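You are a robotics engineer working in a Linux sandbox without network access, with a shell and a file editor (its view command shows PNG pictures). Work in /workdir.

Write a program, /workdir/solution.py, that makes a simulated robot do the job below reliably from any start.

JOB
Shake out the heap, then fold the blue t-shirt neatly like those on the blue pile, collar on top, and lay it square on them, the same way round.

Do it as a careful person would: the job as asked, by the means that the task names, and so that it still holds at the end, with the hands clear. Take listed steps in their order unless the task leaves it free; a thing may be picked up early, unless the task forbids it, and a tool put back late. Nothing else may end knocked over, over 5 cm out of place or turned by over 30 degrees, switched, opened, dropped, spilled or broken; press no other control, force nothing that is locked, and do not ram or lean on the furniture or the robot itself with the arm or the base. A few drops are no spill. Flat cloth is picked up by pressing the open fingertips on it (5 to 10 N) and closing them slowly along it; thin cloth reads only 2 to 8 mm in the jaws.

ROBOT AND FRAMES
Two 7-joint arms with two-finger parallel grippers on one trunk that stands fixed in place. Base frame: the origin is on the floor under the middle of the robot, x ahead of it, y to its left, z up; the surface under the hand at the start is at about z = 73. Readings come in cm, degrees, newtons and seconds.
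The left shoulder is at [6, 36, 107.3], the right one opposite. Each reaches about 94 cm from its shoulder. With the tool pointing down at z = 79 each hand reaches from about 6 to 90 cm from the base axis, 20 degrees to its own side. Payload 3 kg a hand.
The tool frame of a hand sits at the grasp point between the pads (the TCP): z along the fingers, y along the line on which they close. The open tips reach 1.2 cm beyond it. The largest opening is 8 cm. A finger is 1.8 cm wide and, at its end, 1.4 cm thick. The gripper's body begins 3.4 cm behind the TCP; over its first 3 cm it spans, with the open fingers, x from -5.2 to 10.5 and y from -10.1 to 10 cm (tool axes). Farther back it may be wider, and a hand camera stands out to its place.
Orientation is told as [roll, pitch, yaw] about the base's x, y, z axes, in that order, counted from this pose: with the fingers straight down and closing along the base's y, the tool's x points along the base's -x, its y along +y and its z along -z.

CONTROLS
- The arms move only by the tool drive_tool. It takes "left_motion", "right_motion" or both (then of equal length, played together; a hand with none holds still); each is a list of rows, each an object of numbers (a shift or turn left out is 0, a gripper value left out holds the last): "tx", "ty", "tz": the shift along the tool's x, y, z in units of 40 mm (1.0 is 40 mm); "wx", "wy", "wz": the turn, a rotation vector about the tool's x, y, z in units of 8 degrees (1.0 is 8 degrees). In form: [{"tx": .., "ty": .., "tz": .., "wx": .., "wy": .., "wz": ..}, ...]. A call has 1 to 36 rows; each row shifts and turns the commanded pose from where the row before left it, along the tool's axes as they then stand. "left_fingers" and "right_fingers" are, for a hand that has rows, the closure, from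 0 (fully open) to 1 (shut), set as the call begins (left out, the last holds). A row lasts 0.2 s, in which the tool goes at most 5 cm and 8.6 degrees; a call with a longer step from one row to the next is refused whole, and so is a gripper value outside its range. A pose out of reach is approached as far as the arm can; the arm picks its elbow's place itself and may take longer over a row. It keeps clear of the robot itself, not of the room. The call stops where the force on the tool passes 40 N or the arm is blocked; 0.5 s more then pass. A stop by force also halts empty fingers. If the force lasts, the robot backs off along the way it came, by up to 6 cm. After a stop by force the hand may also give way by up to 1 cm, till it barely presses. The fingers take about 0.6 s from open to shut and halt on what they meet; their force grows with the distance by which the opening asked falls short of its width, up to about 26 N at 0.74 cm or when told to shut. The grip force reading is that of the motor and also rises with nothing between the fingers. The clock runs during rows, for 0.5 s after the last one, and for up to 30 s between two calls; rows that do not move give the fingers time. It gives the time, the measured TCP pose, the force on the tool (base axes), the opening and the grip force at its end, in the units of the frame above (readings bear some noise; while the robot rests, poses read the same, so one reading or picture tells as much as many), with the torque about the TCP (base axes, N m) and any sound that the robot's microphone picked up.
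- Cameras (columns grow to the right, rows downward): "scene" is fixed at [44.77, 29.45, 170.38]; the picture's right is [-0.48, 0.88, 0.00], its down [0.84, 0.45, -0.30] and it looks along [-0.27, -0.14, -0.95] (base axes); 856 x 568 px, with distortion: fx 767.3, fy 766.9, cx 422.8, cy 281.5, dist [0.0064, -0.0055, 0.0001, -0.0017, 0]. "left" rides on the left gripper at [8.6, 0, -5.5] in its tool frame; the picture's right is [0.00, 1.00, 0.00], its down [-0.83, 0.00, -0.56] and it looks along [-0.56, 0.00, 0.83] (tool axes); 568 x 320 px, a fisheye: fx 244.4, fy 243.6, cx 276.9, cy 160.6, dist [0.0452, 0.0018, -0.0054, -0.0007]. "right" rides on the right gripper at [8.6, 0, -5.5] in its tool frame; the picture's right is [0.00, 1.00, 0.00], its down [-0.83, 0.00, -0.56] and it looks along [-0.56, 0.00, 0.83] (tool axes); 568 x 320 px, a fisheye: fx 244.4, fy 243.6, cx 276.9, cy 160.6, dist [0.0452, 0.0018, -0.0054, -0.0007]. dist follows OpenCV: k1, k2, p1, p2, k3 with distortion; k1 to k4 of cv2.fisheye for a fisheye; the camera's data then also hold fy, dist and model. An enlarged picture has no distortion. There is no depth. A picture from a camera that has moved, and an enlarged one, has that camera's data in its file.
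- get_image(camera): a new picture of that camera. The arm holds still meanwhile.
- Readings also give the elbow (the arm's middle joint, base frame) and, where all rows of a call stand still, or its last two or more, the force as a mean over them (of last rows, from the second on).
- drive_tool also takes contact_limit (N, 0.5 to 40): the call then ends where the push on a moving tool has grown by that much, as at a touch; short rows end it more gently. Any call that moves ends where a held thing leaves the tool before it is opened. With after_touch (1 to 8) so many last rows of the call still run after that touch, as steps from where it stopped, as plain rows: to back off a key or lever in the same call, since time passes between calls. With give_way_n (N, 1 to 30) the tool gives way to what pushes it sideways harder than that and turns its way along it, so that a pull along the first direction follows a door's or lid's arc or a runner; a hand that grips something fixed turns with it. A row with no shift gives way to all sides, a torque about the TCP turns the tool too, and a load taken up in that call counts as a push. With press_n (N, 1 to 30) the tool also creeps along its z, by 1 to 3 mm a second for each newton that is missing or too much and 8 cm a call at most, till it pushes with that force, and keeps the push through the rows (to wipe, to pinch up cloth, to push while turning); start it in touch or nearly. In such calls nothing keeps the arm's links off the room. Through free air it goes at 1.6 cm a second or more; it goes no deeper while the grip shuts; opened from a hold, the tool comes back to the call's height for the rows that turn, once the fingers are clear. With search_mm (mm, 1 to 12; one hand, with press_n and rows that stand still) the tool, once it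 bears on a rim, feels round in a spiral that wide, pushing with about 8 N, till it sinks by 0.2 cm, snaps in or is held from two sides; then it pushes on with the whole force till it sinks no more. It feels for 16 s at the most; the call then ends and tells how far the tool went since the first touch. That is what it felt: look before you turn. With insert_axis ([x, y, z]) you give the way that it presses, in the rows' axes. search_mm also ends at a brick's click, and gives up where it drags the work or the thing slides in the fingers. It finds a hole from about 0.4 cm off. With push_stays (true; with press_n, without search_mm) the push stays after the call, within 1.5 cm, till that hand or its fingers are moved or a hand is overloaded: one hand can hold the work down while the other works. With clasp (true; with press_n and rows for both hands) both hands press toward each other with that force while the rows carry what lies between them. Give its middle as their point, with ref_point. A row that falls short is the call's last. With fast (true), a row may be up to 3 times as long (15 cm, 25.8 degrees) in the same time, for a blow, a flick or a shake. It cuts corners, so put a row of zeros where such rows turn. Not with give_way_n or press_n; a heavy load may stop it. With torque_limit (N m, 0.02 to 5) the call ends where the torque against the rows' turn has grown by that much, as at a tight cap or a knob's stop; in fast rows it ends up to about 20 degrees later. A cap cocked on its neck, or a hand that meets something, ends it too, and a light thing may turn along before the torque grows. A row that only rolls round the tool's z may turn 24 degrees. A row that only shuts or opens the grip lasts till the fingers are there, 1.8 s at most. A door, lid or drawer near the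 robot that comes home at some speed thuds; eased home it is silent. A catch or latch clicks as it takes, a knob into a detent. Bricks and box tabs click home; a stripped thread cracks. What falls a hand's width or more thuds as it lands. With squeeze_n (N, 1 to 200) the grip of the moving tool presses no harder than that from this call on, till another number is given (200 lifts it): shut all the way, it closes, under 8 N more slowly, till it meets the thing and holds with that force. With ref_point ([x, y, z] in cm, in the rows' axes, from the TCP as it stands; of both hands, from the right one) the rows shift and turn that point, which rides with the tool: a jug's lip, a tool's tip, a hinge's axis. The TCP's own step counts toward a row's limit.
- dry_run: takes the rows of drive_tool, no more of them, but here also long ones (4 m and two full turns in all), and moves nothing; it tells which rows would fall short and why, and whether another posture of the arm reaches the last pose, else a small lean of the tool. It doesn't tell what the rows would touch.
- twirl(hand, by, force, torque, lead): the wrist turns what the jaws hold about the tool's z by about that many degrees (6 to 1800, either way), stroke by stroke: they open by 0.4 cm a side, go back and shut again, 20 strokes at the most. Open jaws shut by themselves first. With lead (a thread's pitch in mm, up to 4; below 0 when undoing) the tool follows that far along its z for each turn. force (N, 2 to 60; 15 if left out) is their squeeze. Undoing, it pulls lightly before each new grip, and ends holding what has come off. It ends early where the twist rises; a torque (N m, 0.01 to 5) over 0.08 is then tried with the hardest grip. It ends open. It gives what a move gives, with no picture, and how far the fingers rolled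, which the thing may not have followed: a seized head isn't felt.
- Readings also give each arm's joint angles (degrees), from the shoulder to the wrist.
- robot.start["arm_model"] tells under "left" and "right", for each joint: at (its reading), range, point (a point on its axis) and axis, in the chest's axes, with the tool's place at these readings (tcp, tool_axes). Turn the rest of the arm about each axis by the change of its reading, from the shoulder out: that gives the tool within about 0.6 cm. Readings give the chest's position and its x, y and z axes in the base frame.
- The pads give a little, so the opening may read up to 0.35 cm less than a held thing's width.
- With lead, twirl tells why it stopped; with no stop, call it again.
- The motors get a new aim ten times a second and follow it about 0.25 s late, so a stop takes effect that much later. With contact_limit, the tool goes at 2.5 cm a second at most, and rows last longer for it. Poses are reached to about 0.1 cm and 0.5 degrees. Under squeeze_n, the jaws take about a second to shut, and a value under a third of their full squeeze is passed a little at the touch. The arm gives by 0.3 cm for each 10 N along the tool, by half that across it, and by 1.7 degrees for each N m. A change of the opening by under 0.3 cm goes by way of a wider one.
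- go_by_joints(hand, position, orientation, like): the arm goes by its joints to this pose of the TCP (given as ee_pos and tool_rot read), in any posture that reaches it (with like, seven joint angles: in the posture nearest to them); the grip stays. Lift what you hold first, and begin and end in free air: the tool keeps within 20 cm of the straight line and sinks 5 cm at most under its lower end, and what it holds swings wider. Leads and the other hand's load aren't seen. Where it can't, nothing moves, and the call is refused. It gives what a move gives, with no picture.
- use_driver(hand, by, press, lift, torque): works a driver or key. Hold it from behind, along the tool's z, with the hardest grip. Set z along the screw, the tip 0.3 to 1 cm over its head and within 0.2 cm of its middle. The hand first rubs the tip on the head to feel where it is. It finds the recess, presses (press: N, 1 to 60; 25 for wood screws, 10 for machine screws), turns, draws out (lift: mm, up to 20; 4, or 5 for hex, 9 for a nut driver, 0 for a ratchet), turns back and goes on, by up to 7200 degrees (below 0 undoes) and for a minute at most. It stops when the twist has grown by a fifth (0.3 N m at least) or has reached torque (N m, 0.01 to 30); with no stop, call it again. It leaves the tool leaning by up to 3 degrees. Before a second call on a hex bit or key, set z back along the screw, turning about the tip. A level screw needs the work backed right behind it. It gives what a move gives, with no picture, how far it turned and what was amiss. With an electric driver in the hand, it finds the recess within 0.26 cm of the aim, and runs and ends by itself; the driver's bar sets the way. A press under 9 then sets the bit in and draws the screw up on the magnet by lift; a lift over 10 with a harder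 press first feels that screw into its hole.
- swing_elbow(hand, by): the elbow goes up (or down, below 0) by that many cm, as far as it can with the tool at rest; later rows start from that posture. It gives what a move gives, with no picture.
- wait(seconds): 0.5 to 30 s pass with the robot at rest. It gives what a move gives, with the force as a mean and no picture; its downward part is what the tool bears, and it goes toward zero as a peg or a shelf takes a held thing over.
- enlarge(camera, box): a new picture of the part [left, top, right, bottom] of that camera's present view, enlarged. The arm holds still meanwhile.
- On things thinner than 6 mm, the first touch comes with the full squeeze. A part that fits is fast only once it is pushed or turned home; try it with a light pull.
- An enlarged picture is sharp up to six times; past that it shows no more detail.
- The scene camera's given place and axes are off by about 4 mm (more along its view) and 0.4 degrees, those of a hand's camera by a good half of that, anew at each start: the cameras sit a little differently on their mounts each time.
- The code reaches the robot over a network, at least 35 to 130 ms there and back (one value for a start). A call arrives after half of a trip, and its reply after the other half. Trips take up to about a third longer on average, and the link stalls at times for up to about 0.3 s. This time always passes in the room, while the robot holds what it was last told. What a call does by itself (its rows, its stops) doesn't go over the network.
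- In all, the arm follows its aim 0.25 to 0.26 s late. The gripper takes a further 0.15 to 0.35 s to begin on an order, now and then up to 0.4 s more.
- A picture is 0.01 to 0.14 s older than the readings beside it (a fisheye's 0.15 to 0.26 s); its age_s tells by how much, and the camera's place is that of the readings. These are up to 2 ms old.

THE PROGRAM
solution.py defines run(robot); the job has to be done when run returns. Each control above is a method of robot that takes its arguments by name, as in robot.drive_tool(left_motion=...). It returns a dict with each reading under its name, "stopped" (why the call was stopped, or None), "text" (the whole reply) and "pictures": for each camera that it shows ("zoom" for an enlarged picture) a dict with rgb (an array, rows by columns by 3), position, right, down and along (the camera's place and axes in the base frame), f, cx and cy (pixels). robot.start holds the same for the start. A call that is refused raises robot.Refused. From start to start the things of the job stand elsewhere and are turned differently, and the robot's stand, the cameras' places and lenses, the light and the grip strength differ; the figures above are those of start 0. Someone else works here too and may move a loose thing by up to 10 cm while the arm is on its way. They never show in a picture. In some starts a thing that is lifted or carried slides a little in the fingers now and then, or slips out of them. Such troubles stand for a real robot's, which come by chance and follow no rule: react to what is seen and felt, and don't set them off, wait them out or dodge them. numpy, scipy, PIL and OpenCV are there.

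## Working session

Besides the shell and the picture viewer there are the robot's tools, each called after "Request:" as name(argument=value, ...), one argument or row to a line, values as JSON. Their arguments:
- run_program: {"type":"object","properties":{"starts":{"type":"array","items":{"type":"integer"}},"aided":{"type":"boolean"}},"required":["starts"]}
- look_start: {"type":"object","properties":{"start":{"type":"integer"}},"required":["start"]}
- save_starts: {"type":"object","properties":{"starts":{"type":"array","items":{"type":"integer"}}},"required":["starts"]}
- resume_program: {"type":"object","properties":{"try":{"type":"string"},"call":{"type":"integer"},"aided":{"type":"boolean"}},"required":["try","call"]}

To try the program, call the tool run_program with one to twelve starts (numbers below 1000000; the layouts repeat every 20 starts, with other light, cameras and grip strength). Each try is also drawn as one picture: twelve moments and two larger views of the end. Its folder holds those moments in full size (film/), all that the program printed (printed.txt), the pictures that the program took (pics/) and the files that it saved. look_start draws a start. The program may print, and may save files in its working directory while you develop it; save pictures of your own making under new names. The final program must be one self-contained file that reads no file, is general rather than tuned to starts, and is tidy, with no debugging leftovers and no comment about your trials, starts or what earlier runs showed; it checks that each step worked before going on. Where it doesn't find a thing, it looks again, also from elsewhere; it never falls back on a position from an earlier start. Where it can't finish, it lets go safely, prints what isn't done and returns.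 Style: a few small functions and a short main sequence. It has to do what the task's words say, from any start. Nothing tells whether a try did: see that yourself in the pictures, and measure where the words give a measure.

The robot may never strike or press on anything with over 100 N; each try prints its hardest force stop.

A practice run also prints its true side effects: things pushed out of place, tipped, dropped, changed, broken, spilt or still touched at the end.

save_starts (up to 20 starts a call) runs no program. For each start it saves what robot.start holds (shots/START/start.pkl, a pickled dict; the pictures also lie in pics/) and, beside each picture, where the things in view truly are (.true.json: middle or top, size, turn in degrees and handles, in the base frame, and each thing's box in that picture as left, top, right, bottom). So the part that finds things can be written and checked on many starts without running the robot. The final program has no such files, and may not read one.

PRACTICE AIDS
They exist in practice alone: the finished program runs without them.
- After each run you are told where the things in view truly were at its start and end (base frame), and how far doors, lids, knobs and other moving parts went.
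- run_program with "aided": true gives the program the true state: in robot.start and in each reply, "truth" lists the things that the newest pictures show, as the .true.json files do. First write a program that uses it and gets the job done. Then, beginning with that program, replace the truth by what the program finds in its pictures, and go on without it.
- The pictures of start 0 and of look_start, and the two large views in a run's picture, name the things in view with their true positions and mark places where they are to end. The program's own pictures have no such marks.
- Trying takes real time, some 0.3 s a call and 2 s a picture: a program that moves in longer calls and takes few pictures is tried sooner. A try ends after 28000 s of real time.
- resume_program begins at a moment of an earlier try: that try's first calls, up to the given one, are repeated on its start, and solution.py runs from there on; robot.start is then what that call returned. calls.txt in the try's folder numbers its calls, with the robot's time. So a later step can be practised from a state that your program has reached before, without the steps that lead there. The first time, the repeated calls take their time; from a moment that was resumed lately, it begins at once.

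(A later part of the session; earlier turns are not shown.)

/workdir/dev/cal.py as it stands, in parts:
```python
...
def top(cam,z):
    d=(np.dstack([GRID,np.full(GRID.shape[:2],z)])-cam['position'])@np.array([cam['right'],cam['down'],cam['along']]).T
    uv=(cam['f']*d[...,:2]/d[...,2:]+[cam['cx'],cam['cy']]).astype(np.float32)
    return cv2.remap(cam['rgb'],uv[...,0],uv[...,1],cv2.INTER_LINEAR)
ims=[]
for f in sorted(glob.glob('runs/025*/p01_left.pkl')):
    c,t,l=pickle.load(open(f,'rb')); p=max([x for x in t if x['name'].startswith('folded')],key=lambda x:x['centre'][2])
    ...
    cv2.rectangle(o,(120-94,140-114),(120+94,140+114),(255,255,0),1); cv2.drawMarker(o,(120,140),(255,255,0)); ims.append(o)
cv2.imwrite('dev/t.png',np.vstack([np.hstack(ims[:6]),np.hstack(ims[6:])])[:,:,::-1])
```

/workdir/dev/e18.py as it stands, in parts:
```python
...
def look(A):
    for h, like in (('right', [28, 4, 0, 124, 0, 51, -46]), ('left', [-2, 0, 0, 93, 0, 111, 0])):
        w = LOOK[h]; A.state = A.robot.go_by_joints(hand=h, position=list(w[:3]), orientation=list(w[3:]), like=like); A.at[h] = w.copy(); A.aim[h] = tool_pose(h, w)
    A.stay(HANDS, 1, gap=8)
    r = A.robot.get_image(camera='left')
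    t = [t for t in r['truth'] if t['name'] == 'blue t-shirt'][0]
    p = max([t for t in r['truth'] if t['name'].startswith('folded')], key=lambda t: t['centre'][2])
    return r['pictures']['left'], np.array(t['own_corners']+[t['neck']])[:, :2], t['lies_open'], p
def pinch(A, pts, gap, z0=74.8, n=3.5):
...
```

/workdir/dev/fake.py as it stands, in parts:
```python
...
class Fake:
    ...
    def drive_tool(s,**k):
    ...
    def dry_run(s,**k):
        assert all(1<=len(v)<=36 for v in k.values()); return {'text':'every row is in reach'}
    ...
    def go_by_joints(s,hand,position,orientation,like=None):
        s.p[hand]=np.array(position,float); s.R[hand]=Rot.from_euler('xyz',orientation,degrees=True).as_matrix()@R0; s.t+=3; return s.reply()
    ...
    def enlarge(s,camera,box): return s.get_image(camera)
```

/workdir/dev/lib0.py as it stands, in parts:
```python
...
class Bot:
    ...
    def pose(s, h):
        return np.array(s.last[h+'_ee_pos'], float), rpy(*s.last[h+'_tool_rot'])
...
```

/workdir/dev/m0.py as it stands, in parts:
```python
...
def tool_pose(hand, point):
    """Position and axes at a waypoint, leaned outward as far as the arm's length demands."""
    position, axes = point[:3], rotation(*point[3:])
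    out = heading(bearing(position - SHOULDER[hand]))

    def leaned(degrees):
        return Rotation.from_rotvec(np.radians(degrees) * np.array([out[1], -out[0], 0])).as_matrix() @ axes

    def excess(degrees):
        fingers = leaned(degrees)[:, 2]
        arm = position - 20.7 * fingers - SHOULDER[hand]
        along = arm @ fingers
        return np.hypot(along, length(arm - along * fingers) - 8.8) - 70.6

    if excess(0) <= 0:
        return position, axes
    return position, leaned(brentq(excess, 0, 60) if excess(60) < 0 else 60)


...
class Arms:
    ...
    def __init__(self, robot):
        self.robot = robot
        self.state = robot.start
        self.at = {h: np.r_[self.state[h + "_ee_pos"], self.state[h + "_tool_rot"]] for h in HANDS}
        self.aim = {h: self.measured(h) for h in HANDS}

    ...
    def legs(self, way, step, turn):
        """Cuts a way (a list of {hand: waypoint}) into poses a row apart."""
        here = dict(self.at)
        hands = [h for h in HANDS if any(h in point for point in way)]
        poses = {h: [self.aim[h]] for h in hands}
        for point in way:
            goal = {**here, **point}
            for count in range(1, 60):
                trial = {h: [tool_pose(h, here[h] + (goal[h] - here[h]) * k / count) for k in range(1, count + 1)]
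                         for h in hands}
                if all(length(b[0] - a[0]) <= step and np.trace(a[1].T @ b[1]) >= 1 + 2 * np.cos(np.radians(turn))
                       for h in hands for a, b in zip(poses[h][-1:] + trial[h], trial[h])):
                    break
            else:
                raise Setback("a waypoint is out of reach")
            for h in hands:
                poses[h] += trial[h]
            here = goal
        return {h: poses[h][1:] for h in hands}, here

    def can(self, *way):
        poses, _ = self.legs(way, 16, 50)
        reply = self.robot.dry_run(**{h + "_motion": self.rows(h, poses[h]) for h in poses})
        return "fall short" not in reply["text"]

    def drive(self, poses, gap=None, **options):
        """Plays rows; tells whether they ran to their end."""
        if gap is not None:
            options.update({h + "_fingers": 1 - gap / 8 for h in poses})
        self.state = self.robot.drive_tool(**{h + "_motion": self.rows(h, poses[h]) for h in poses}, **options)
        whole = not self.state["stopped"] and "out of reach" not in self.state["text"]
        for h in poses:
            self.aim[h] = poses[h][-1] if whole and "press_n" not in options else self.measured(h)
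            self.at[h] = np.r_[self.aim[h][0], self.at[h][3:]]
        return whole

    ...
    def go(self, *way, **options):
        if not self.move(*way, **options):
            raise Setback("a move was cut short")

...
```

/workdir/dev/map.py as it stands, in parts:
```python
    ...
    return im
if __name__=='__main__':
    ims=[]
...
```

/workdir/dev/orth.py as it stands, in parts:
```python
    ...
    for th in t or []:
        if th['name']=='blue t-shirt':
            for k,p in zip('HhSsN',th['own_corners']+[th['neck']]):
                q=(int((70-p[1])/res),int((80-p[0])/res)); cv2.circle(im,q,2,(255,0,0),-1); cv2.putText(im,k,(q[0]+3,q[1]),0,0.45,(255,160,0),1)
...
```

```bash
cd /workdir && cat > dev/main.py <<'E'
"""Shakes out the heaped t-shirt, folds it and lays it on the pile.

The shirt is shaken and spread until it lies face up with its hem toward the robot. Each side is then
tucked under, and the strip is lifted at its middle and laid on the pile, collar half on top.
Every step is chosen from a fresh look. Lengths are in cm and angles in degrees, in the base frame.
"""
from collections import namedtuple
from itertools import permutations, product

import cv2
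import numpy as np
from scipy import ndimage
from scipy.optimize import brentq
from scipy.spatial.transform import Rotation

HANDS = ("left", "right")
SHOULDER = {"left": np.array([6.0, 36.0, 107.3]), "right": np.array([6.0, -36.0, 107.3])}
YAW_MIDDLE = {"left": -45.0, "right": 45.0}     # of the wrist's range, from the arm's own bearing
TOOL_DOWN = np.diag([-1.0, 1.0, -1.0])
TABLE, PILE_TOP = 73.0, 77.2
TOUCH = 74.5                                    # height of the grasp point with the tips on flat cloth
HANG = 121.0                                    # height at which the whole shirt hangs free
LEFT_LIMIT = 60.0                               # beyond it a lowered hand comes too near the case
THIN = 0.48                                     # a single layer reads less than this in the jaws

# The shirt: hem width, length, and the big star's distance from the hem.
HEM, LENGTH, STAR = 30.2, 43.4, 29.4
# A folded shirt: width, length, and the big star's distance from the fold.
FOLDED_WIDTH, FOLDED_LENGTH, FOLDED_STAR = 18.4, 22.0, 7.2

CELL = 0.2
GRID = np.stack(np.meshgrid(np.arange(16, 80, CELL), np.arange(-24, 72, CELL), indexing="ij"), -1)

Corner = namedtuple("Corner", "tip inward score")
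Grip = namedtuple("Grip", "centre closing")


class Setback(Exception):
    """A step did not work: the shirt is put down and looked at again."""


# ---------------------------------------------------------------- geometry

def heading(degrees):
    return np.array([np.cos(np.radians(degrees)), np.sin(np.radians(degrees))])


def bearing(vector):
    return float(np.degrees(np.arctan2(vector[1], vector[0])))


def wrap(angle, middle=0.0, period=360.0):
    return (angle - middle + period / 2) % period - period / 2 + middle


def length(vector):
    return np.linalg.norm(vector, axis=-1)


class Frame:
    """Table coordinates: v runs along the given bearing and u to the left of it."""

    def __init__(self, origin, angle):
        self.origin, self.angle = np.asarray(origin, float), angle
        self.ahead, self.left = heading(angle), heading(angle + 90)

    def point(self, v, u=0.0):
        return self.origin + np.multiply.outer(v, self.ahead) + np.multiply.outer(u, self.left)

    def local(self, points):
        return (points - self.origin) @ self.ahead, (points - self.origin) @ self.left

    def patch(self, v_range, u_range):
        return self.point(*np.meshgrid(np.arange(*v_range, 0.5), np.arange(*u_range, 0.5))).reshape(-1, 2)


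def spot(xy, z, yaw, lean=(0.0, 0.0)):
    """A waypoint of one hand; lean is the way, in degrees, in which its fingers point off the vertical."""
    return np.array([*xy, z, *lean, yaw], float)


def tilt(lean):
    return Rotation.from_rotvec([lean[1], -lean[0], 0], degrees=True).as_matrix()


def tool_pose(hand, point):
    """Position and axes at a waypoint, leaned outward as far as the arm's length demands."""
    position = point[:3]
    axes = tilt(point[3:5]) @ Rotation.from_euler("z", point[5], degrees=True).as_matrix() @ TOOL_DOWN
    out = heading(bearing(position - SHOULDER[hand]))

    def excess(degrees):
        fingers = tilt(degrees * out) @ axes[:, 2]
        arm = position - 20.7 * fingers - SHOULDER[hand]
        along = arm @ fingers
        return np.hypot(along, length(arm - along * fingers) - 8.8) - 70.6

    if excess(0) <= 0:
        return position, axes
    if excess(60) > 0:
        raise Setback("a waypoint is out of reach")
    return position, tilt(brentq(excess, 0, 60) * out) @ axes


class Hold:
    """Two hands a span apart. The line is the bearing from the right hand to the left one."""

    def __init__(self, span, turns, splay=(0.0, 0.0)):
        self.span, self.turns, self.splay = span, turns, splay

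    def at(self, middle, z, line, lean=(0.0, 0.0), wider=0.0):
        along = heading(line)
        return {hand: spot(middle + side * along * (self.span + wider) / 2, z, line + turn, lean - side * splay * along)
                for hand, side, turn, splay in zip(HANDS, (1, -1), self.turns, self.splay)}


# ---------------------------------------------------------------- arms

class Arms:
    """Moves the hands along ways (lists of {hand: waypoint}) and keeps the latest readings."""

    def __init__(self, robot):
        self.robot, self.state = robot, robot.start
        self.at, self.aim = {}, {}
        for hand in HANDS:
            self.read(hand)

    def read(self, hand):
        """Takes a hand's waypoint and aim from its measured pose."""
        position = np.array(self.state[hand + "_ee_pos"])
        turn = Rotation.from_euler("xyz", self.state[hand + "_tool_rot"], degrees=True).as_matrix()
        lean = np.degrees(np.arccos(min(turn[2, 2], 1))) * heading(bearing(-turn[:, 2]))
        yaw = wrap(bearing((tilt(-lean) @ turn)[:, 0]), bearing(position - SHOULDER[hand]) + YAW_MIDDLE[hand])
        self.at[hand], self.aim[hand] = np.r_[position, lean, yaw], (position, turn @ TOOL_DOWN)

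    def width(self, hand):
        return self.state[hand + "_width"]

    def holds(self, hand):
        return 0.1 < self.width(hand) < 1.7

    def motions(self, poses):
        motions = {}
        for hand in poses:
            rows = motions[hand + "_motion"] = []
            for (position, axes), (target, turned) in zip([self.aim[hand]] + poses[hand], poses[hand]):
                shift = axes.T @ (target - position) / 4
                turn = Rotation.from_matrix(axes.T @ turned).as_rotvec(degrees=True) / 8
                rows.append(dict(zip(("tx", "ty", "tz", "wx", "wy", "wz"), map(float, np.r_[shift, turn]))))
        return motions

    def cut(self, way, step, turn):
        """Cuts a way into poses that are at most one step and one turn apart."""
        here = self.at
        poses = {h: [self.aim[h]] for h in HANDS if any(h in point for point in way)}
        for point in way:
            goal = {**here, **point}
            least = max(max(length(goal[h][:3] - here[h][:3]) / step, abs(goal[h][5] - here[h][5]) / turn) for h in poses)
            for count in range(int(least) + 1, int(least) + 30):
                leg = {h: [tool_pose(h, here[h] + (goal[h] - here[h]) * (k + 1) / count) for k in range(count)]
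                       for h in poses}
                if all(length(b[0] - a[0]) <= step and np.trace(a[1].T @ b[1]) >= 1 + 2 * np.cos(np.radians(turn))
                       for h in poses for a, b in zip(poses[h][-1:] + leg[h], leg[h])):
                    break
            else:
                raise Setback("a waypoint is out of reach")
            poses, here = {h: poses[h] + leg[h] for h in poses}, goal
        return {h: poses[h][1:] for h in poses}, here

    def can(self, *way):
        try:
            return "fall short" not in self.robot.dry_run(**self.motions(self.cut(way, 16, 40)[0]))["text"]
        except (Setback, self.robot.Refused):
            return False

    def drive(self, poses, gap=None, **options):
        """Plays poses as rows and tells whether they ran to their end."""
        if gap is not None:
            options.update({h + "_fingers": 1 - gap / 8 for h in poses})
        self.state = self.robot.drive_tool(**self.motions(poses), **options)
        whole = not self.state["stopped"] and "out of reach" not in self.state["text"]
        for hand in poses:
            if whole:
                self.aim[hand] = poses[hand][-1]
            else:
                self.read(hand)
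        return whole

    def move(self, *way, step=4.8, **options):
        poses, end = self.cut(way, step, 8.4)
        for first in range(0, max(map(len, poses.values())), 36):
            if not self.drive({h: poses[h][first:first + 36] for h in poses}, **options):
                return False
        self.at = end
        return True

    def go(self, *way, **options):
        if not self.move(*way, **options):
            raise Setback("a move was cut short")

    def carry(self, *way, **options):
        self.go(*way, **options)
        if not all(self.holds(hand) for hand in way[-1]):
            raise Setback("the shirt slipped out")

    def stay(self, hands, rows=1, **options):
        return self.drive({h: [self.aim[h]] * rows for h in hands}, **options)

    def shifted(self, hands, up, by=(0.0, 0.0)):
        return {h: self.at[h] + np.r_[by, up, 0, 0, 0] for h in hands}

    def swing_to(self, hand, point, posture):
        """Goes to a waypoint by the joints, which also restores the elbow's place."""
        position, axes = tool_pose(hand, point)
        angles = Rotation.from_matrix(axes @ TOOL_DOWN).as_euler("xyz", degrees=True)
        self.state = self.robot.go_by_joints(hand=hand, position=position.tolist(), orientation=angles.tolist(), like=posture)
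        self.read(hand)


def pinch(arms, points, gap=4.0, force=3.5):
    """Presses the open fingertips on the cloth at the waypoints and closes them along it."""
    arms.go(above(points, 10), above(points, 0.3), gap=gap)
    for options in ({}, {"gap": 0}):
        if not arms.stay(points, 3, press_n=force, **options):
            raise Setback("a pinch was stopped")
        for hand in points:
            arms.at[hand][:3] = arms.state[hand + "_ee_pos"]
            arms.aim[hand] = arms.at[hand][:3].copy(), arms.aim[hand][1]
    if not all(arms.holds(hand) for hand in points):
        raise Setback("a pinch missed")


def above(points, height):
    return {hand: point + [0, 0, height, 0, 0, 0] for hand, point in points.items()}


def release(arms, hands, away):
    """Opens the fingers and draws them off sideways, which lays the pinched ridge flat."""
    arms.stay(hands, gap=2.2)
    arms.move(arms.shifted(hands, 0, away), step=3)
    arms.move(arms.shifted(hands, 15))


def shake(arms, hands, depth):
    low = {h: (arms.aim[h][0] - [0, 0, depth], arms.aim[h][1]) for h in hands}
    if not arms.drive({h: ([low[h]] * 2 + [arms.aim[h]] * 2) * 2 for h in hands}, fast=True):
        raise Setback("the shaking was cut short")


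def put_down(arms):
    """Lowers whatever the hands still hold to the free part of the table, and clears them."""
    holding = [hand for hand in HANDS if arms.holds(hand)]
    try:
        if holding:
            middle = np.mean([arms.at[hand][:2] for hand in holding], axis=0)
            down = TOUCH + 4 - min(arms.at[hand][2] for hand in holding)
            if down < -5:
                arms.move(arms.shifted(holding, 0, np.clip(middle, (40, 30), (50, 42)) - middle))
                arms.move(arms.shifted(holding, down))
    except Setback:
        pass
    arms.stay(HANDS, gap=4)
    for hand in HANDS:
        if arms.at[hand][2] < 88:
            try:
                arms.move(arms.shifted([hand], 90 - arms.at[hand][2]))
            except Setback:
                pass


# ---------------------------------------------------------------- seeing

class View:
    """A picture from above, laid out on the table: the shirt, its print and the pile."""

    def __init__(self, picture, pile):
        self.eye = np.asarray(picture["position"])
        rays = np.dstack([GRID, np.full(GRID.shape[:2], TABLE + 0.3)]) - self.eye
        rays = rays @ np.array([picture["right"], picture["down"], picture["along"]]).T
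        pixels = (picture["f"] * rays[..., :2] / rays[..., 2:] + [picture["cx"], picture["cy"]]).astype(np.float32)
        self.colours = cv2.remap(picture["rgb"], pixels[..., 0], pixels[..., 1], cv2.INTER_LINEAR)
        logs = np.log(cv2.GaussianBlur(self.colours, (0, 0), 0.6) + 6.0)
        logs -= np.median(logs[logs[..., 1] > np.maximum(logs[..., 0], logs[..., 2] + 0.05)], axis=0)
        r, g, b = np.moveaxis(logs, -1, 0)
        free = (GRID[..., 0] < 73.2) & (GRID[..., 1] < 69.5)
        blue = (b - g > 0.35) & (b - r > 0.4) & free
        red = (r - g > 0.45) & (b - g > 0.25) & free
        white = ndimage.binary_dilation(blue | red, iterations=10) & (GRID[..., 0] > 22.8) & (GRID[..., 1] > -19) & free
        white &= (r > np.median(r[blue]) + 0.6) & (b - g > 0.08) & ~red & ~blue if blue.any() else False
        self.cloth = ndimage.binary_fill_holes(ndimage.binary_closing(blue | red | white, iterations=2))
        self.prints = self.find_prints(white)
        self.pile = self.find_pile(pile)
        self.hidden = self.pile_outline() if self.pile else np.zeros_like(free)
        self.shirt = largest(ndimage.binary_opening(self.cloth & ~self.hidden, iterations=2))
        self.points = GRID[self.shirt]
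        self.area = len(self.points) * CELL ** 2
        self.front = next((p for p in self.prints if self.share(self.shirt, p.origin) == 1), None)
        plain = ndimage.binary_erosion(blue, iterations=4)
        self.creases = ndimage.gaussian_gradient_magnitude(b, 1.0) * plain / CELL
        self.clear = ndimage.binary_erosion(free & ~self.hidden, iterations=3, border_value=1)

    @staticmethod
    def share(layer, points):
        """The mean of a layer over some points of the table."""
        cells = np.clip(np.round((np.reshape(points, (-1, 2)) - GRID[0, 0]) / CELL), 0, np.array(layer.shape) - 1)
        return layer[tuple(cells.astype(int).T)].mean()

    def raised(self, points, z):
        """Where points seen on the table truly are if they lie at height z."""
        return self.eye[:2] + (points - self.eye[:2]) * (self.eye[2] - z) / (self.eye[2] - TABLE - 0.3)

    @staticmethod
    def find_prints(white):
        """Frames at the big star of each print that lies flat, pointing to the collar."""
        labels, count = ndimage.label(white)
        stars, stripes = [], []
        for blob in (GRID[labels == k] for k in np.flatnonzero(np.bincount(labels.ravel())[1:] * CELL ** 2 > 6) + 1):
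            spreads, axes = np.linalg.eigh(np.cov(blob.T))
            narrow, long = np.sqrt(12 * spreads)
            if narrow > 3.5 and long < 6.5:
                stars.append(blob.mean(0))
            elif narrow < 2.4 and 10.5 < long < 15.5:
                stripes.append((blob.mean(0), axes[:, 0]))
        return [Frame(star, bearing(across * ((star - middle) @ across)))
                for star, (middle, across) in product(stars, stripes)
                if 4.6 < abs((star - middle) @ across) <= length(star - middle) < 7]

    def find_pile(self, known):
        """The pile's frame at the middle of its fold; where cloth covers it, the one last seen."""
        folds = [Frame(self.raised(p.origin, PILE_TOP - 0.3) - FOLDED_STAR * p.ahead, p.angle) for p in self.prints]
        if known:
            folds = [f for f in folds if length(f.origin - known.origin) < 12 and abs(wrap(f.angle - known.angle)) < 40]
        return min(folds, key=lambda fold: fold.origin[1], default=known)

    def pile_outline(self):
        def box(margin):
            return self.pile.point(*np.meshgrid([-margin, FOLDED_LENGTH + margin], np.array([-1, 1]) * (FOLDED_WIDTH / 2 + margin)))
        top = self.raised(box(0.4), 2 * TABLE - PILE_TOP)
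        hull = cv2.convexHull(np.round((np.r_[box(1.6), top] - GRID[0, 0]) / CELL).reshape(-1, 2)[:, ::-1].astype(np.int32))
        return cv2.fillConvexPoly(np.zeros(GRID.shape[:2], np.uint8), hull, 1) > 0

    def corners(self):
        """Convex corners of the outline; sharp ones on smooth cloth are likely a single layer and score high."""
        contour = max(cv2.findContours(self.shirt.astype(np.uint8), cv2.RETR_EXTERNAL, cv2.CHAIN_APPROX_NONE)[0], key=len)
        outline = ndimage.gaussian_filter1d(GRID[contour[:, 0, 1], contour[:, 0, 0]], 1.5, axis=0, mode="wrap")
        run = np.r_[0, np.cumsum(length(np.diff(outline, axis=0)))]
        outline = np.stack([np.interp(np.arange(0, run[-1], 0.25), run, c) for c in outline.T], -1)
        back, ahead = (np.roll(outline, k, axis=0) - outline for k in (12, -12))
        angles = np.degrees(np.arctan2(back[:, 1], back[:, 0]) - np.arctan2(ahead[:, 1], ahead[:, 0])) % 360
        corners = []
        for i in np.flatnonzero((angles == ndimage.minimum_filter1d(angles, 25, mode="wrap")) & (angles < 140)):
            near = Frame(outline[i], bearing(ahead[i]) + angles[i] / 2)
            rough = self.share(self.creases, near.patch((1, 7), (-3, 3)))
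            if self.share(self.clear, near.origin):
                corners.append(Corner(near.origin, near.ahead, min(140 - angles[i], 55) / 55 - min(rough / 0.12, 1)))
        return corners

    def hem_fit(self, right, left):
        """How well two corners fit the hem (0 to 1), and the frame that leads from it into the shirt."""
        span, frame = length(left - right), Frame((left + right) / 2, bearing(left - right) - 90)
        if frame.local(self.points)[0].mean() < 0:
            frame = Frame(frame.origin, frame.angle + 180)
        side = max(span / 2, HEM / 2) + 1.5
        inside = self.share(self.shirt, frame.patch((1.5, 20), (1.5 - span / 2, span / 2 - 1.5)))
        beyond = self.share(self.shirt, frame.patch((-4.5, -1.5), (-side, side)))
        beside = max(self.share(self.shirt, frame.patch((0, 15), u)) for u in ((side, side + 3), (-side - 3, -side)))
        misfit = 4 * (1 - inside) + 2 * beyond + 1.5 * beside + abs(span - HEM + 0.7) / 16
        return max(0.0, 1 - misfit), frame

    def edges(self, frame, v):
        """The right and left edge of the shirt where it crosses v."""
        along, across = frame.local(self.points)
        row = across[abs(along - v) < 0.6]
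        return (row.min(), row.max()) if len(row) else (0.0, 0.0)

    def ends(self, frame, u):
        """The near and far end of the shirt along u."""
        return self.edges(Frame(frame.origin, frame.angle - 90), -u)


def largest(mask):
    labels, count = ndimage.label(mask)
    return labels == 1 + np.argmax(np.bincount(labels.ravel(), minlength=2)[1:])


def look(arms, pile, over=32.0):
    """Parks the right hand and looks down on the table with the left one."""
    parks = [("right", spot((52, -18), 100, 75), [30, -4, -9, 134, 0, 50, -53]),
             ("left", spot((53.4, over), 124.5, 0, (-24.3, 0)), [0, 3, 0, 87, 0, 115, 0])]
    for park in parks + parks:
        try:
            if length(arms.at[park[0]] - park[1]) > 3:
                arms.swing_to(*park)
        except arms.robot.Refused:
            pass
    arms.stay(HANDS, gap=8)
    return View(arms.robot.enlarge(camera="left", box=[110, 40, 410, 235])["pictures"]["zoom"], pile)


def pile_edge(pile):
    """How far the pile reaches toward the free part of the table."""
    return pile.point(np.array([0, FOLDED_LENGTH]), FOLDED_WIDTH / 2)[:, 1].max() + 1


# ---------------------------------------------------------------- shaking out

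def within_reach(hand, xy):
    distance = length(xy - SHOULDER[hand][:2])
    return xy[0] > 24.5 and xy[1] < LEFT_LIMIT and 25.5 < distance < 83


def corner_grip(corner):
    return Grip(corner.tip + 0.9 * corner.inward, bearing(corner.inward))


def yaws_for(hand, grip, turn=0.0):
    """The yaws that close along a grip and leave the wrist room for a turn, the roomiest first."""
    middle = bearing(grip.centre - SHOULDER[hand][:2]) + YAW_MIDDLE[hand] - turn / 2
    best = wrap(grip.closing + 90, middle, 180)
    return [yaw for yaw in (best, best - np.copysign(180, best - middle)) if abs(yaw - middle) + abs(turn) / 2 < 155]


def shake_out(arms, view, marks):
    """Lifts the shirt by one corner, shakes it and draws it out along the table. Returns the new marks."""
    start, end = np.array([33.0, max(21, pile_edge(view.pile) + 6)]), np.array([61.0, 57.0])
    corners = sorted(view.corners(), key=lambda corner: -merit(corner, marks))
    for grip, hand in product(map(corner_grip, corners), HANDS):
        if not within_reach(hand, grip.centre):
            continue
        if hand == "right":
            start, end = end, start
        yaw = yaws_for(hand, grip)[0]
        lay_yaw = wrap(bearing(end - start) + 90, YAW_MIDDLE[hand] + (55 if hand == "right" else 0), 180)
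        points = {hand: spot(grip.centre, TOUCH, yaw)}
        lift = [above(points, 20), {hand: spot((46, 30), HANG + 6, lay_yaw)}]
        lay = [{hand: spot(xy, z, lay_yaw)} for xy, z in ((start, HANG + 2), (start, HANG - 2), (end, TOUCH + 1.5))]
        if hand == "right":
            start, end = end, start
            lay = [{hand: spot(xy, z, lay_yaw)} for xy, z in (((52, 30), HANG), ((52, 30), 100), ((34, 24), TOUCH + 3))]
        if arms.can(above(points, 10), points, *lift, *lay):
            pinch(arms, points)
            arms.carry(*lift)
            shake(arms, [hand], 12)
            arms.carry(*lay, step=4)
            marks = [(arms.at[hand][:2], arms.width(hand))]
            release(arms, [hand], heading(lay_yaw + 90) * 0)
            return marks
    raise Setback("no corner of the shirt is within reach")


def merit(corner, marks):
    """A corner's score, corrected by what the jaws read when they last held the cloth there."""
    known = sum(0.3 if width < THIN else -0.6 for xy, width in marks if length(corner.tip - xy) < 6)
    return corner.score + known + np.random.normal(0, 0.08)


def two_hand_plans(view, marks):
    """Pairs of grips, the most promising first, each with whether the shirt would land face down."""
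    corners = view.corners()
    merits = [merit(corner, marks) for corner in corners]
    pairs = [(i, j) for i, j in permutations(range(len(corners)), 2) if length(corners[i].tip - corners[j].tip) > 20]
    fits = {(i, j): view.hem_fit(corners[i].tip, corners[j].tip) for i, j in pairs}
    hem = max(pairs, key=lambda pair: fits[pair][0], default=None)
    plans = []
    for i, j in pairs:
        right, left = corners[i], corners[j]
        (fit, frame), along = fits[i, j], heading(bearing(left.tip - right.tip))
        score, face_down = merits[i] + merits[j] + 3 * fit, False
        grips = {"left": corner_grip(left), "right": corner_grip(right)}
        if fit > 0.6:
            grips = {"left": Grip(left.tip - 1.9 * along + 0.7 * frame.ahead, frame.angle),
                     "right": Grip(right.tip + 1.9 * along + 0.7 * frame.ahead, frame.angle)}
            face_down = view.area > 1050 and (along @ frame.left > 0) != (view.front is not None)
            score -= 0.5 * face_down
        elif len(marks) == 2 and all(min(length(c.tip - xy) for xy, _ in marks) < 6 for c in (right, left)):
            score -= 2
        elif fits[hem][0] > 0.6 and j in hem:
            score -= 1
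        if all(within_reach(hand, grips[hand].centre) for hand in HANDS) and -20 < wrap(bearing(along), 90) < 190:
            plans.append((score, grips, face_down))
    return [plan[1:] for plan in sorted(plans, key=lambda plan: -plan[0])]


def laying(hold, pile):
    """The way that draws a hanging shirt out toward the robot, and its last line."""
    right = np.array([29.0, np.clip(40 - hold.span / 2, max(20, pile_edge(pile) + 5), 28)])
    line = min(84, np.degrees(np.arcsin(min(1, (LEFT_LIMIT - right[1]) / hold.span))))
    frame = Frame(right + heading(line) * hold.span / 2, line - 90)
    steps = ((40, HANG - 2), (40, HANG - 5.5), (33, HANG - 11), (5, TOUCH + 5), (0, TOUCH + 0.9))
    return [hold.at(frame.point(v), z, line) for v, z in steps], line


def lift_by(arms, grips, pile):
    """Pinches two grips and hangs the shirt between the hands. Returns the hold, or None if out of reach."""
    between = grips["left"].centre - grips["right"].centre
    middle, line = grips["right"].centre + between / 2, wrap(bearing(between), 90)
    for yaws in product(*(yaws_for(hand, grips[hand], 84 - line) for hand in HANDS)):
        hold = Hold(length(between), np.array(yaws) - line)
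        points = hold.at(middle, TOUCH, line)
        lift = [hold.at((middle + (48, 36)) / 2, 100, line), hold.at((52, 36), HANG, 84)]
        if arms.can(above(points, 10), points, *lift, *laying(hold, pile)[0][1:]):
            pinch(arms, points)
            arms.carry(above(points, 3), *lift)
            if arms.move(hold.at((52, 36), HANG, 84, wider=50 - hold.span), step=1, contact_limit=2.5):
                raise Setback("the shirt did not come taut")
            hold.span = length(arms.at["left"][:3] - arms.at["right"][:3]) - 0.9
            arms.carry(hold.at((52, 36), HANG, 84))
            return hold
    return None


def turn_round(arms, hold, pile):
    """Lays the held hem down pointing away from the robot and takes it again with the hands exchanged."""
    edge = max(21, pile_edge(pile) + 5)
    arms.carry(*(hold.at((44, y), z, 0) for y, z in ((40, HANG - 2), (40, 97), (edge + 4, TOUCH + 5), (edge, TOUCH + 0.9))))
    release(arms, HANDS, (0, -2))
    view = look(arms, pile)
    far, near = (min(view.corners(), key=lambda c: length(c.tip - (44 + s * HEM / 2, edge - 2))).tip for s in (1, -1))
    frame = Frame(far, bearing(near - far) - 90)
    grips = {"left": Grip(near + frame.point(0.7, -1.9) - far, frame.angle), "right": Grip(frame.point(0.7, 1.9), frame.angle)}
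    hold = lift_by(arms, grips, pile) if abs(length(far - near) - HEM) < 8 else None
    if not hold:
        raise Setback("the hem could not be taken again")
    return hold


def spread(arms, view, marks):
    """Holds the shirt by two corners, shakes it and lays it out. Returns the new marks."""
    for grips, face_down in two_hand_plans(view, marks)[:8] if view.area > 420 else []:
        hold = lift_by(arms, grips, view.pile)
        if hold:
            if face_down:
                hold = turn_round(arms, hold, view.pile)
            shake(arms, HANDS, 7)
            way, line = laying(hold, view.pile)
            arms.carry(way[0])
            arms.carry(*way[1:], step=3.8)
            marks = [(arms.at[hand][:2], arms.width(hand)) for hand in HANDS]
            release(arms, HANDS, 2 * heading(line + 90))
            return marks
    return shake_out(arms, view, marks)


# ---------------------------------------------------------------- folding

def lying_ready(view):
    """The shirt's frame at the middle of its hem if it lies face up and flat, collar away; else None."""
    if view.front is None or abs(view.front.angle) > 25:
        return None
    frame = Frame(view.front.point(-STAR), view.front.angle)
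    right, left = view.edges(frame, 5)
    if abs(left - right - HEM) < 2 or abs(left - right - FOLDED_WIDTH) < 2:
        frame = Frame(frame.origin, bearing(view.front.origin - frame.point(5, (left + right) / 2)))
    elif abs(left - right - (HEM + FOLDED_WIDTH) / 2) < 2:
        frame = Frame(frame.origin, bearing(view.front.origin - frame.point(5, right + FOLDED_WIDTH / 2)))
    frame = Frame(view.front.origin - STAR * frame.ahead, frame.angle)
    panel = frame.patch((3, LENGTH - 4), (-7.5, 7.5))
    ends = np.array([view.ends(frame, u) for u in (-6, 6)])
    flat = view.share(view.shirt, panel) > 0.98 and view.share(view.creases, panel) < 0.05
    return frame if flat and abs(ends - (0.5, LENGTH - 0.7)).max() < 3 and frame.origin[1] < 48 else None


def overhang(view, frame, side):
    """How far the shirt sticks out beyond the folded width on one side (-1 right, 1 left)."""
    return np.percentile(side * frame.local(view.points)[1], 99.5) - FOLDED_WIDTH / 2


def tuck(arms, view, frame, side):
    """Lifts one fold line and sets it down moving outward, so that the side and its sleeve go under."""
    u = side * (FOLDED_WIDTH / 2 - 0.2)
    near, far = view.ends(frame, u)
    middle = frame.point((near + far) / 2, u)
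    goal = Frame(middle, frame.angle)
    if side < 0:
        goal = Frame((48, min(middle[1], max(19, pile_edge(view.pile) + 5))), -2)
    outward = side * goal.left
    for lean, turns in product((20, 10, 0), ((0, 180), (-180, 180))):
        hold = Hold(far - near - 3.6, turns)
        points = hold.at(middle, TOUCH, frame.angle)
        way = [hold.at(middle - outward, TOUCH + 3, frame.angle)]
        way += [hold.at(goal.origin - s * outward, TOUCH + h, goal.angle, -t * lean * outward, wider=0.8)
                for s, h, t in ((14, 14, 1), (11.5, 12, 1), (5, 6, 1), (-0.5, 1.2, 0))]
        if arms.can(above(points, 10), points, *way):
            pinch(arms, points)
            arms.carry(*way[:2], step=3.5)
            arms.carry(*way[2:], step=3)
            return release(arms, HANDS, 3 * outward)
    raise Setback("a fold line is out of reach")


def stack(arms, view, frame):
    """Lifts the strip at its middle and lays both halves on the pile, the collar half on top."""
    pile, v = view.pile, STAR - FOLDED_STAR - 0.3
    right, left = view.edges(frame, v)
    middle, line = frame.point(v, (left + right) / 2), frame.angle + 90
    for splay in ((0, 0), (8, 0), (12, 5)):
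        hold = Hold(left - right - 2 * INSET, (-180, 0), splay)
        points = hold.at(middle, TOUCH + 0.3, line)
        way = [hold.at(middle, 100, line)]
        way += [hold.at(pile.point(v), PILE_TOP + h, pile.angle + 90, lean * pile.ahead)
                for v, h, lean in ((23, 22, 0), (18, 16, 0), (9, 8.3, 15), (GAP * 0.45, 2.2, 28))]
        if arms.can(above(points, 10), points, *way):
            pinch(arms, points, GAP, PRESS)
            arms.carry(*way[:2])
            arms.carry(*way[2:], step=3)
            return release(arms, HANDS, -4 * pile.ahead)
    raise Setback("the strip or the pile is out of reach")


INSET, GAP, PRESS = 1.0, 6.0, 7.0


def run(robot):
    arms = Arms(robot)
    view, marks, tucks = look(arms, None), [], 0
    for _ in range(STEPS):
        try:
            frame = lying_ready(view) if tucks < 4 else None
            sides = [side for side in (-1, 1) if frame and overhang(view, frame, side) > 1.8]
            if not frame:
                tucks = 0
                marks = spread(arms, view, marks)
            elif sides:
                tucks += 1
                tuck(arms, view, frame, sides[0])
            else:
                stack(arms, view, frame)
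                look(arms, view.pile, 8)
                return
        except Setback as setback:
            print("setback:", setback)
            marks = []
            put_down(arms)
        view = look(arms, view.pile)


STEPS = 12
E
cat > dev/dbg.py <<'E'


# ---- development hooks
import time, pickle, re, sys
def say(*a):
    with open('log.txt', 'a') as f: print(*a, file=f)
class Spy:
    def __init__(s, r): s.r = r; s.start = r.start; s.Refused = r.Refused; s.t0 = time.time(); s.n = 0; s.k = 0; s.last = r.start
    def __getattr__(s, name):
        def call(**kw):
            f = sys._getframe(1); names = []
            while f and len(names) < 9:
                if f.f_code.co_name not in ('drive', 'move', 'go', 'stay', 'carry', 'can', 'swing_to', '<genexpr>', 'call', 'run', '<module>', '<lambda>', 'logged') and f.f_code.co_filename == sys._getframe(0).f_code.co_filename: names.append(f.f_code.co_name)
                f = f.f_back
            who = '<'.join(names[:2]); s.k += 1
            try: l = getattr(s.r, name)(**kw)
            except s.Refused as e:
                say(f'#{s.k} [{who}] REFUSED {name} {e}'); raise
            if name == 'dry_run':
                if 'every row' not in l['text']: say(f'#{s.k} [{who}] dry/{len(kw.get("left_motion") or kw.get("right_motion"))}', l['text'][:150].replace('\n', ' '))
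            elif name in ('get_image', 'enlarge'):
                s.n += 1; c = kw['camera']
                pickle.dump((l['pictures']['zoom' if name == 'enlarge' else c], l.get('truth'), {k: v for k, v in s.last.items() if k != 'pictures'}), open(f'p{s.n:02d}_{c}.pkl', 'wb'))
                t = [t for t in l.get('truth') or [] if t['name'] == 'blue t-shirt']
                say(f'#{s.k} [{who}] PIC {s.n} {s.last["clock"]}s', *([t[0]['lies_open'], t[0]['top_z']] if t else []))
            else:
                s.last = l
                hs = [h for h in HANDS if h+'_motion' in kw or kw.get('hand') == h]
                notes = [x[:200] for x in l['text'].split('\n') if not re.match(r'(clock|left_|right_|chest|left joints|right joints|stops so|hardest)', x)]
                if who[:4] != 'look' or notes: say(f"#{s.k} [{who}] {time.time()-s.t0:.0f}r {l['clock']}s", *[f"|{h[0]} {np.round(l[h+'_ee_pos'],1).tolist()} {np.round(l[h+'_tool_rot']).astype(int).tolist()} F{l[h+'_ft_force']} w{l[h+'_width']}".replace(', ', ',') for h in hs], *notes)
            return l
        return call
def log_calls(name):
    fn = globals()[name]
    def logged(*a, **k):
        extra = ''
        if name == 'pinch': extra = {h[0]: np.round(p[[0, 1, 5]], 1).tolist() for h, p in a[1].items()}
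        if name == 'tuck': extra = a[3]
        say('>>', name, extra)
        try: r = fn(*a, **k)
        except Setback as e: say('<< SETBACK in', name, e); raise
        if name == 'pinch': say('<< pinched', {h[0]: a[0].width(h) for h in a[1]})
        if name == 'lift_by' and r: say('<< span', round(r.span, 1))
        return r
    globals()[name] = logged
for _n in ('pinch', 'shake_out', 'spread', 'lift_by', 'turn_round', 'tuck', 'stack', 'put_down'): log_calls(_n)
_run = run
def run(robot):
    global INSET, GAP, PRESS
    INSET, GAP, PRESS = [(1.0, 6.0, 7.0), (0.6, 4.5, 5.0), (1.4, 7.5, 5.0)][np.random.randint(3)]
    say('variant', INSET, GAP, PRESS)
    _run(Spy(robot))
E
cat > dev/see.py <<'E'
# see.py cols scale files : draws what View finds
import sys,pickle,re,os; sys.path.insert(0,'dev')
from main import *
import main
def load(f):
    c,t,l=pickle.load(open(f,'rb'))
    if 'dist' in c:
        K=np.array([[c['f'],0,c['cx']],[0,c['fy'],c['cy']],[0,0,1]]); P=np.array([[330,0,500],[0,330,500],[0,0,1.]])
        m=cv2.fisheye.initUndistortRectifyMap(K,np.array(c['dist'],float),np.eye(3),P,(1000,1000),cv2.CV_32FC1)
        c=dict(c,rgb=cv2.remap(c['rgb'],*m,cv2.INTER_LINEAR),f=330,cx=500,cy=500)
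    return c,t
def true_pile(t):
    p=[x for x in t or [] if x['name'].startswith('folded')]
    if not p: return None
    p=max(p,key=lambda x:x['centre'][2]); return Frame(np.array(p['centre'][:2])-11.2*heading(p['yaw']+90),p['yaw']+90)
def view_of(f):
    c,t=load(f); first=os.path.dirname(f)+'/p01_left.pkl'
    known=true_pile(t) or (View(load(first)[0],None).pile if os.path.exists(first) else None)
    return View(c,known),t
def draw(f,k,y0=4):
    v,t=view_of(f)
    im=v.colours.astype(float); im=np.clip(im*130/np.median(im[...,1]),0,255).astype(np.uint8)
    im=cv2.resize(im[::-1,::-1],None,fx=k,fy=k,interpolation=cv2.INTER_CUBIC); im=np.ascontiguousarray(im)
    def px(p): return int((GRID[0,-1,1]+.1-p[1])/CELL*k),int((GRID[-1,0,0]+.1-p[0])/CELL*k)
    for x in range(20,80,10):
        for y in range(-20,71,10): cv2.circle(im,px((x,y)),1,(255,255,255),-1)
    if v.area>0:
        for c in v.corners(): cv2.line(im,px(c.tip),px(c.tip+2*c.inward),(0,255,0),1); cv2.putText(im,f'{c.score*10:.0f}',px(c.tip-2*c.inward+[-1,1]),0,0.38,(0,0,0),1)
    for th in t or []:
        if th['name']=='blue t-shirt':
            for n,p in zip('HhSsN',th['own_corners']+[th['neck']]): cv2.circle(im,px(p),2,(255,0,0),-1); cv2.putText(im,n,px(np.array(p[:2])+[0,-.6]),0,0.4,(255,170,0),1)
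    fr=lying_ready(v) if v.area>0 else None
    if fr: cv2.polylines(im,[np.array([px(fr.point(a,b)) for a,b in((0,-9.2),(0,9.2),(LENGTH,9.2),(LENGTH,-9.2))])],True,(255,255,0),1)
    if v.pile: cv2.polylines(im,[np.array([px(v.pile.point(a,b)) for a,b in((0,-9.2),(0,9.2),(22,9.2),(22,-9.2))])],True,(255,255,0),1)
    n=int(re.search(r'/p(\d+)_',f)[1]); lg=os.path.dirname(f)+'/log.txt'; txt=''
    if os.path.exists(lg):
        m=re.search(rf'PIC {n} .*?\n(.*?)(PIC|\Z)',open(lg).read(),re.S); s=m[1] if m else ''
        for g in re.findall(r'>> pinch (\{.*\})',s):
            for h,p in eval(g).items():
                d=heading(p[2]+90)*2; cv2.line(im,px(p[:2]-d),px(p[:2]+d),(255,0,255) if h=='l' else (0,255,255),2)
        txt=' '.join(re.findall(r"<< pinched \{(.*)\}",s)+re.findall(r'<< span (.*)',s)+re.findall(r'>> (turn_round|tuck.*|stack)',s)+re.findall(r'SETBACK in \w+ (.*)',s)[:1]).replace("'",'').replace(': ','')
    im=im[px((76,0))[1]:px((19,0))[1],px((0,69))[0]:px((0,y0))[0]].copy()
    cs=v.corners() if v.area>0 else []; best=max([v.hem_fit(a.tip,b.tip)[0] for a,b in permutations(cs,2)],default=0)
    cv2.putText(im,re.sub(r'runs/(\d+)_start(\d+)/p(\d+).*',r'\1/\2/\3',f)+f' A{v.area:.0f} hem{best:.2f}',(2,11),0,0.4,(255,255,0),1)
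    cv2.putText(im,txt,(2,im.shape[0]-4),0,0.4,(255,255,0),1)
    return im
if __name__=='__main__':
    if os.path.exists('dev/t.png'): os.remove('dev/t.png')
    cols=int(sys.argv[1]); ims=[draw(f,float(sys.argv[2]),float(os.environ.get('Y0',8))) for f in sys.argv[3:]]
    while len(ims)%cols: ims.append(np.zeros_like(ims[0]))
    cv2.imwrite('dev/t.png',np.vstack([np.hstack(ims[i:i+cols]) for i in range(0,len(ims),cols)])[:,:,::-1])
E
python - <<'E'
import sys,glob; sys.path.insert(0,'dev')
from see import *
for f in sorted(glob.glob('runs/025*/p01_left.pkl')):
    c,t=load(f); v=View(c,None); T=true_pile(t); print(f[9:16],np.round(T.local(v.pile.origin),2),round(v.pile.angle-T.angle,1),round(v.area),len(v.prints))
E
python dev/see.py 5 1.1 runs/025_start2[015]/p01* runs/005_start{1,5,7}/p11* runs/005_start12/p09* runs/005_start{1,12,5,7}/p03* runs/006*/p03* runs/007*/p02* runs/021*/p02* runs/022*/p0[12]* runs/023*/p0[47]* runs/024*/p01*
```

```text
start20 [0.55 0.2 ] 2.0 279 1
start21 [-0.16 -0.14] 1.7 275 1
start22 [-0.26 -0.61] 2.1 281 1
start23 [-0.05  0.11] 2.2 286 1
start24 [0.26 0.06] 1.1 281 1
start25 [0.42 0.11] 2.2 310 1
start26 [0.16 0.29] 1.2 280 1
start27 [-0.07 -0.  ] 2.0 325 1
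start28 [-0.04  0.19] 3.4 284 1
start29 [-0.45 -0.02] 2.2 281 1
start30 [-0.08 -0.2 ] 2.9 311 1
start31 [0.01 0.39] 2.3 311 1
```

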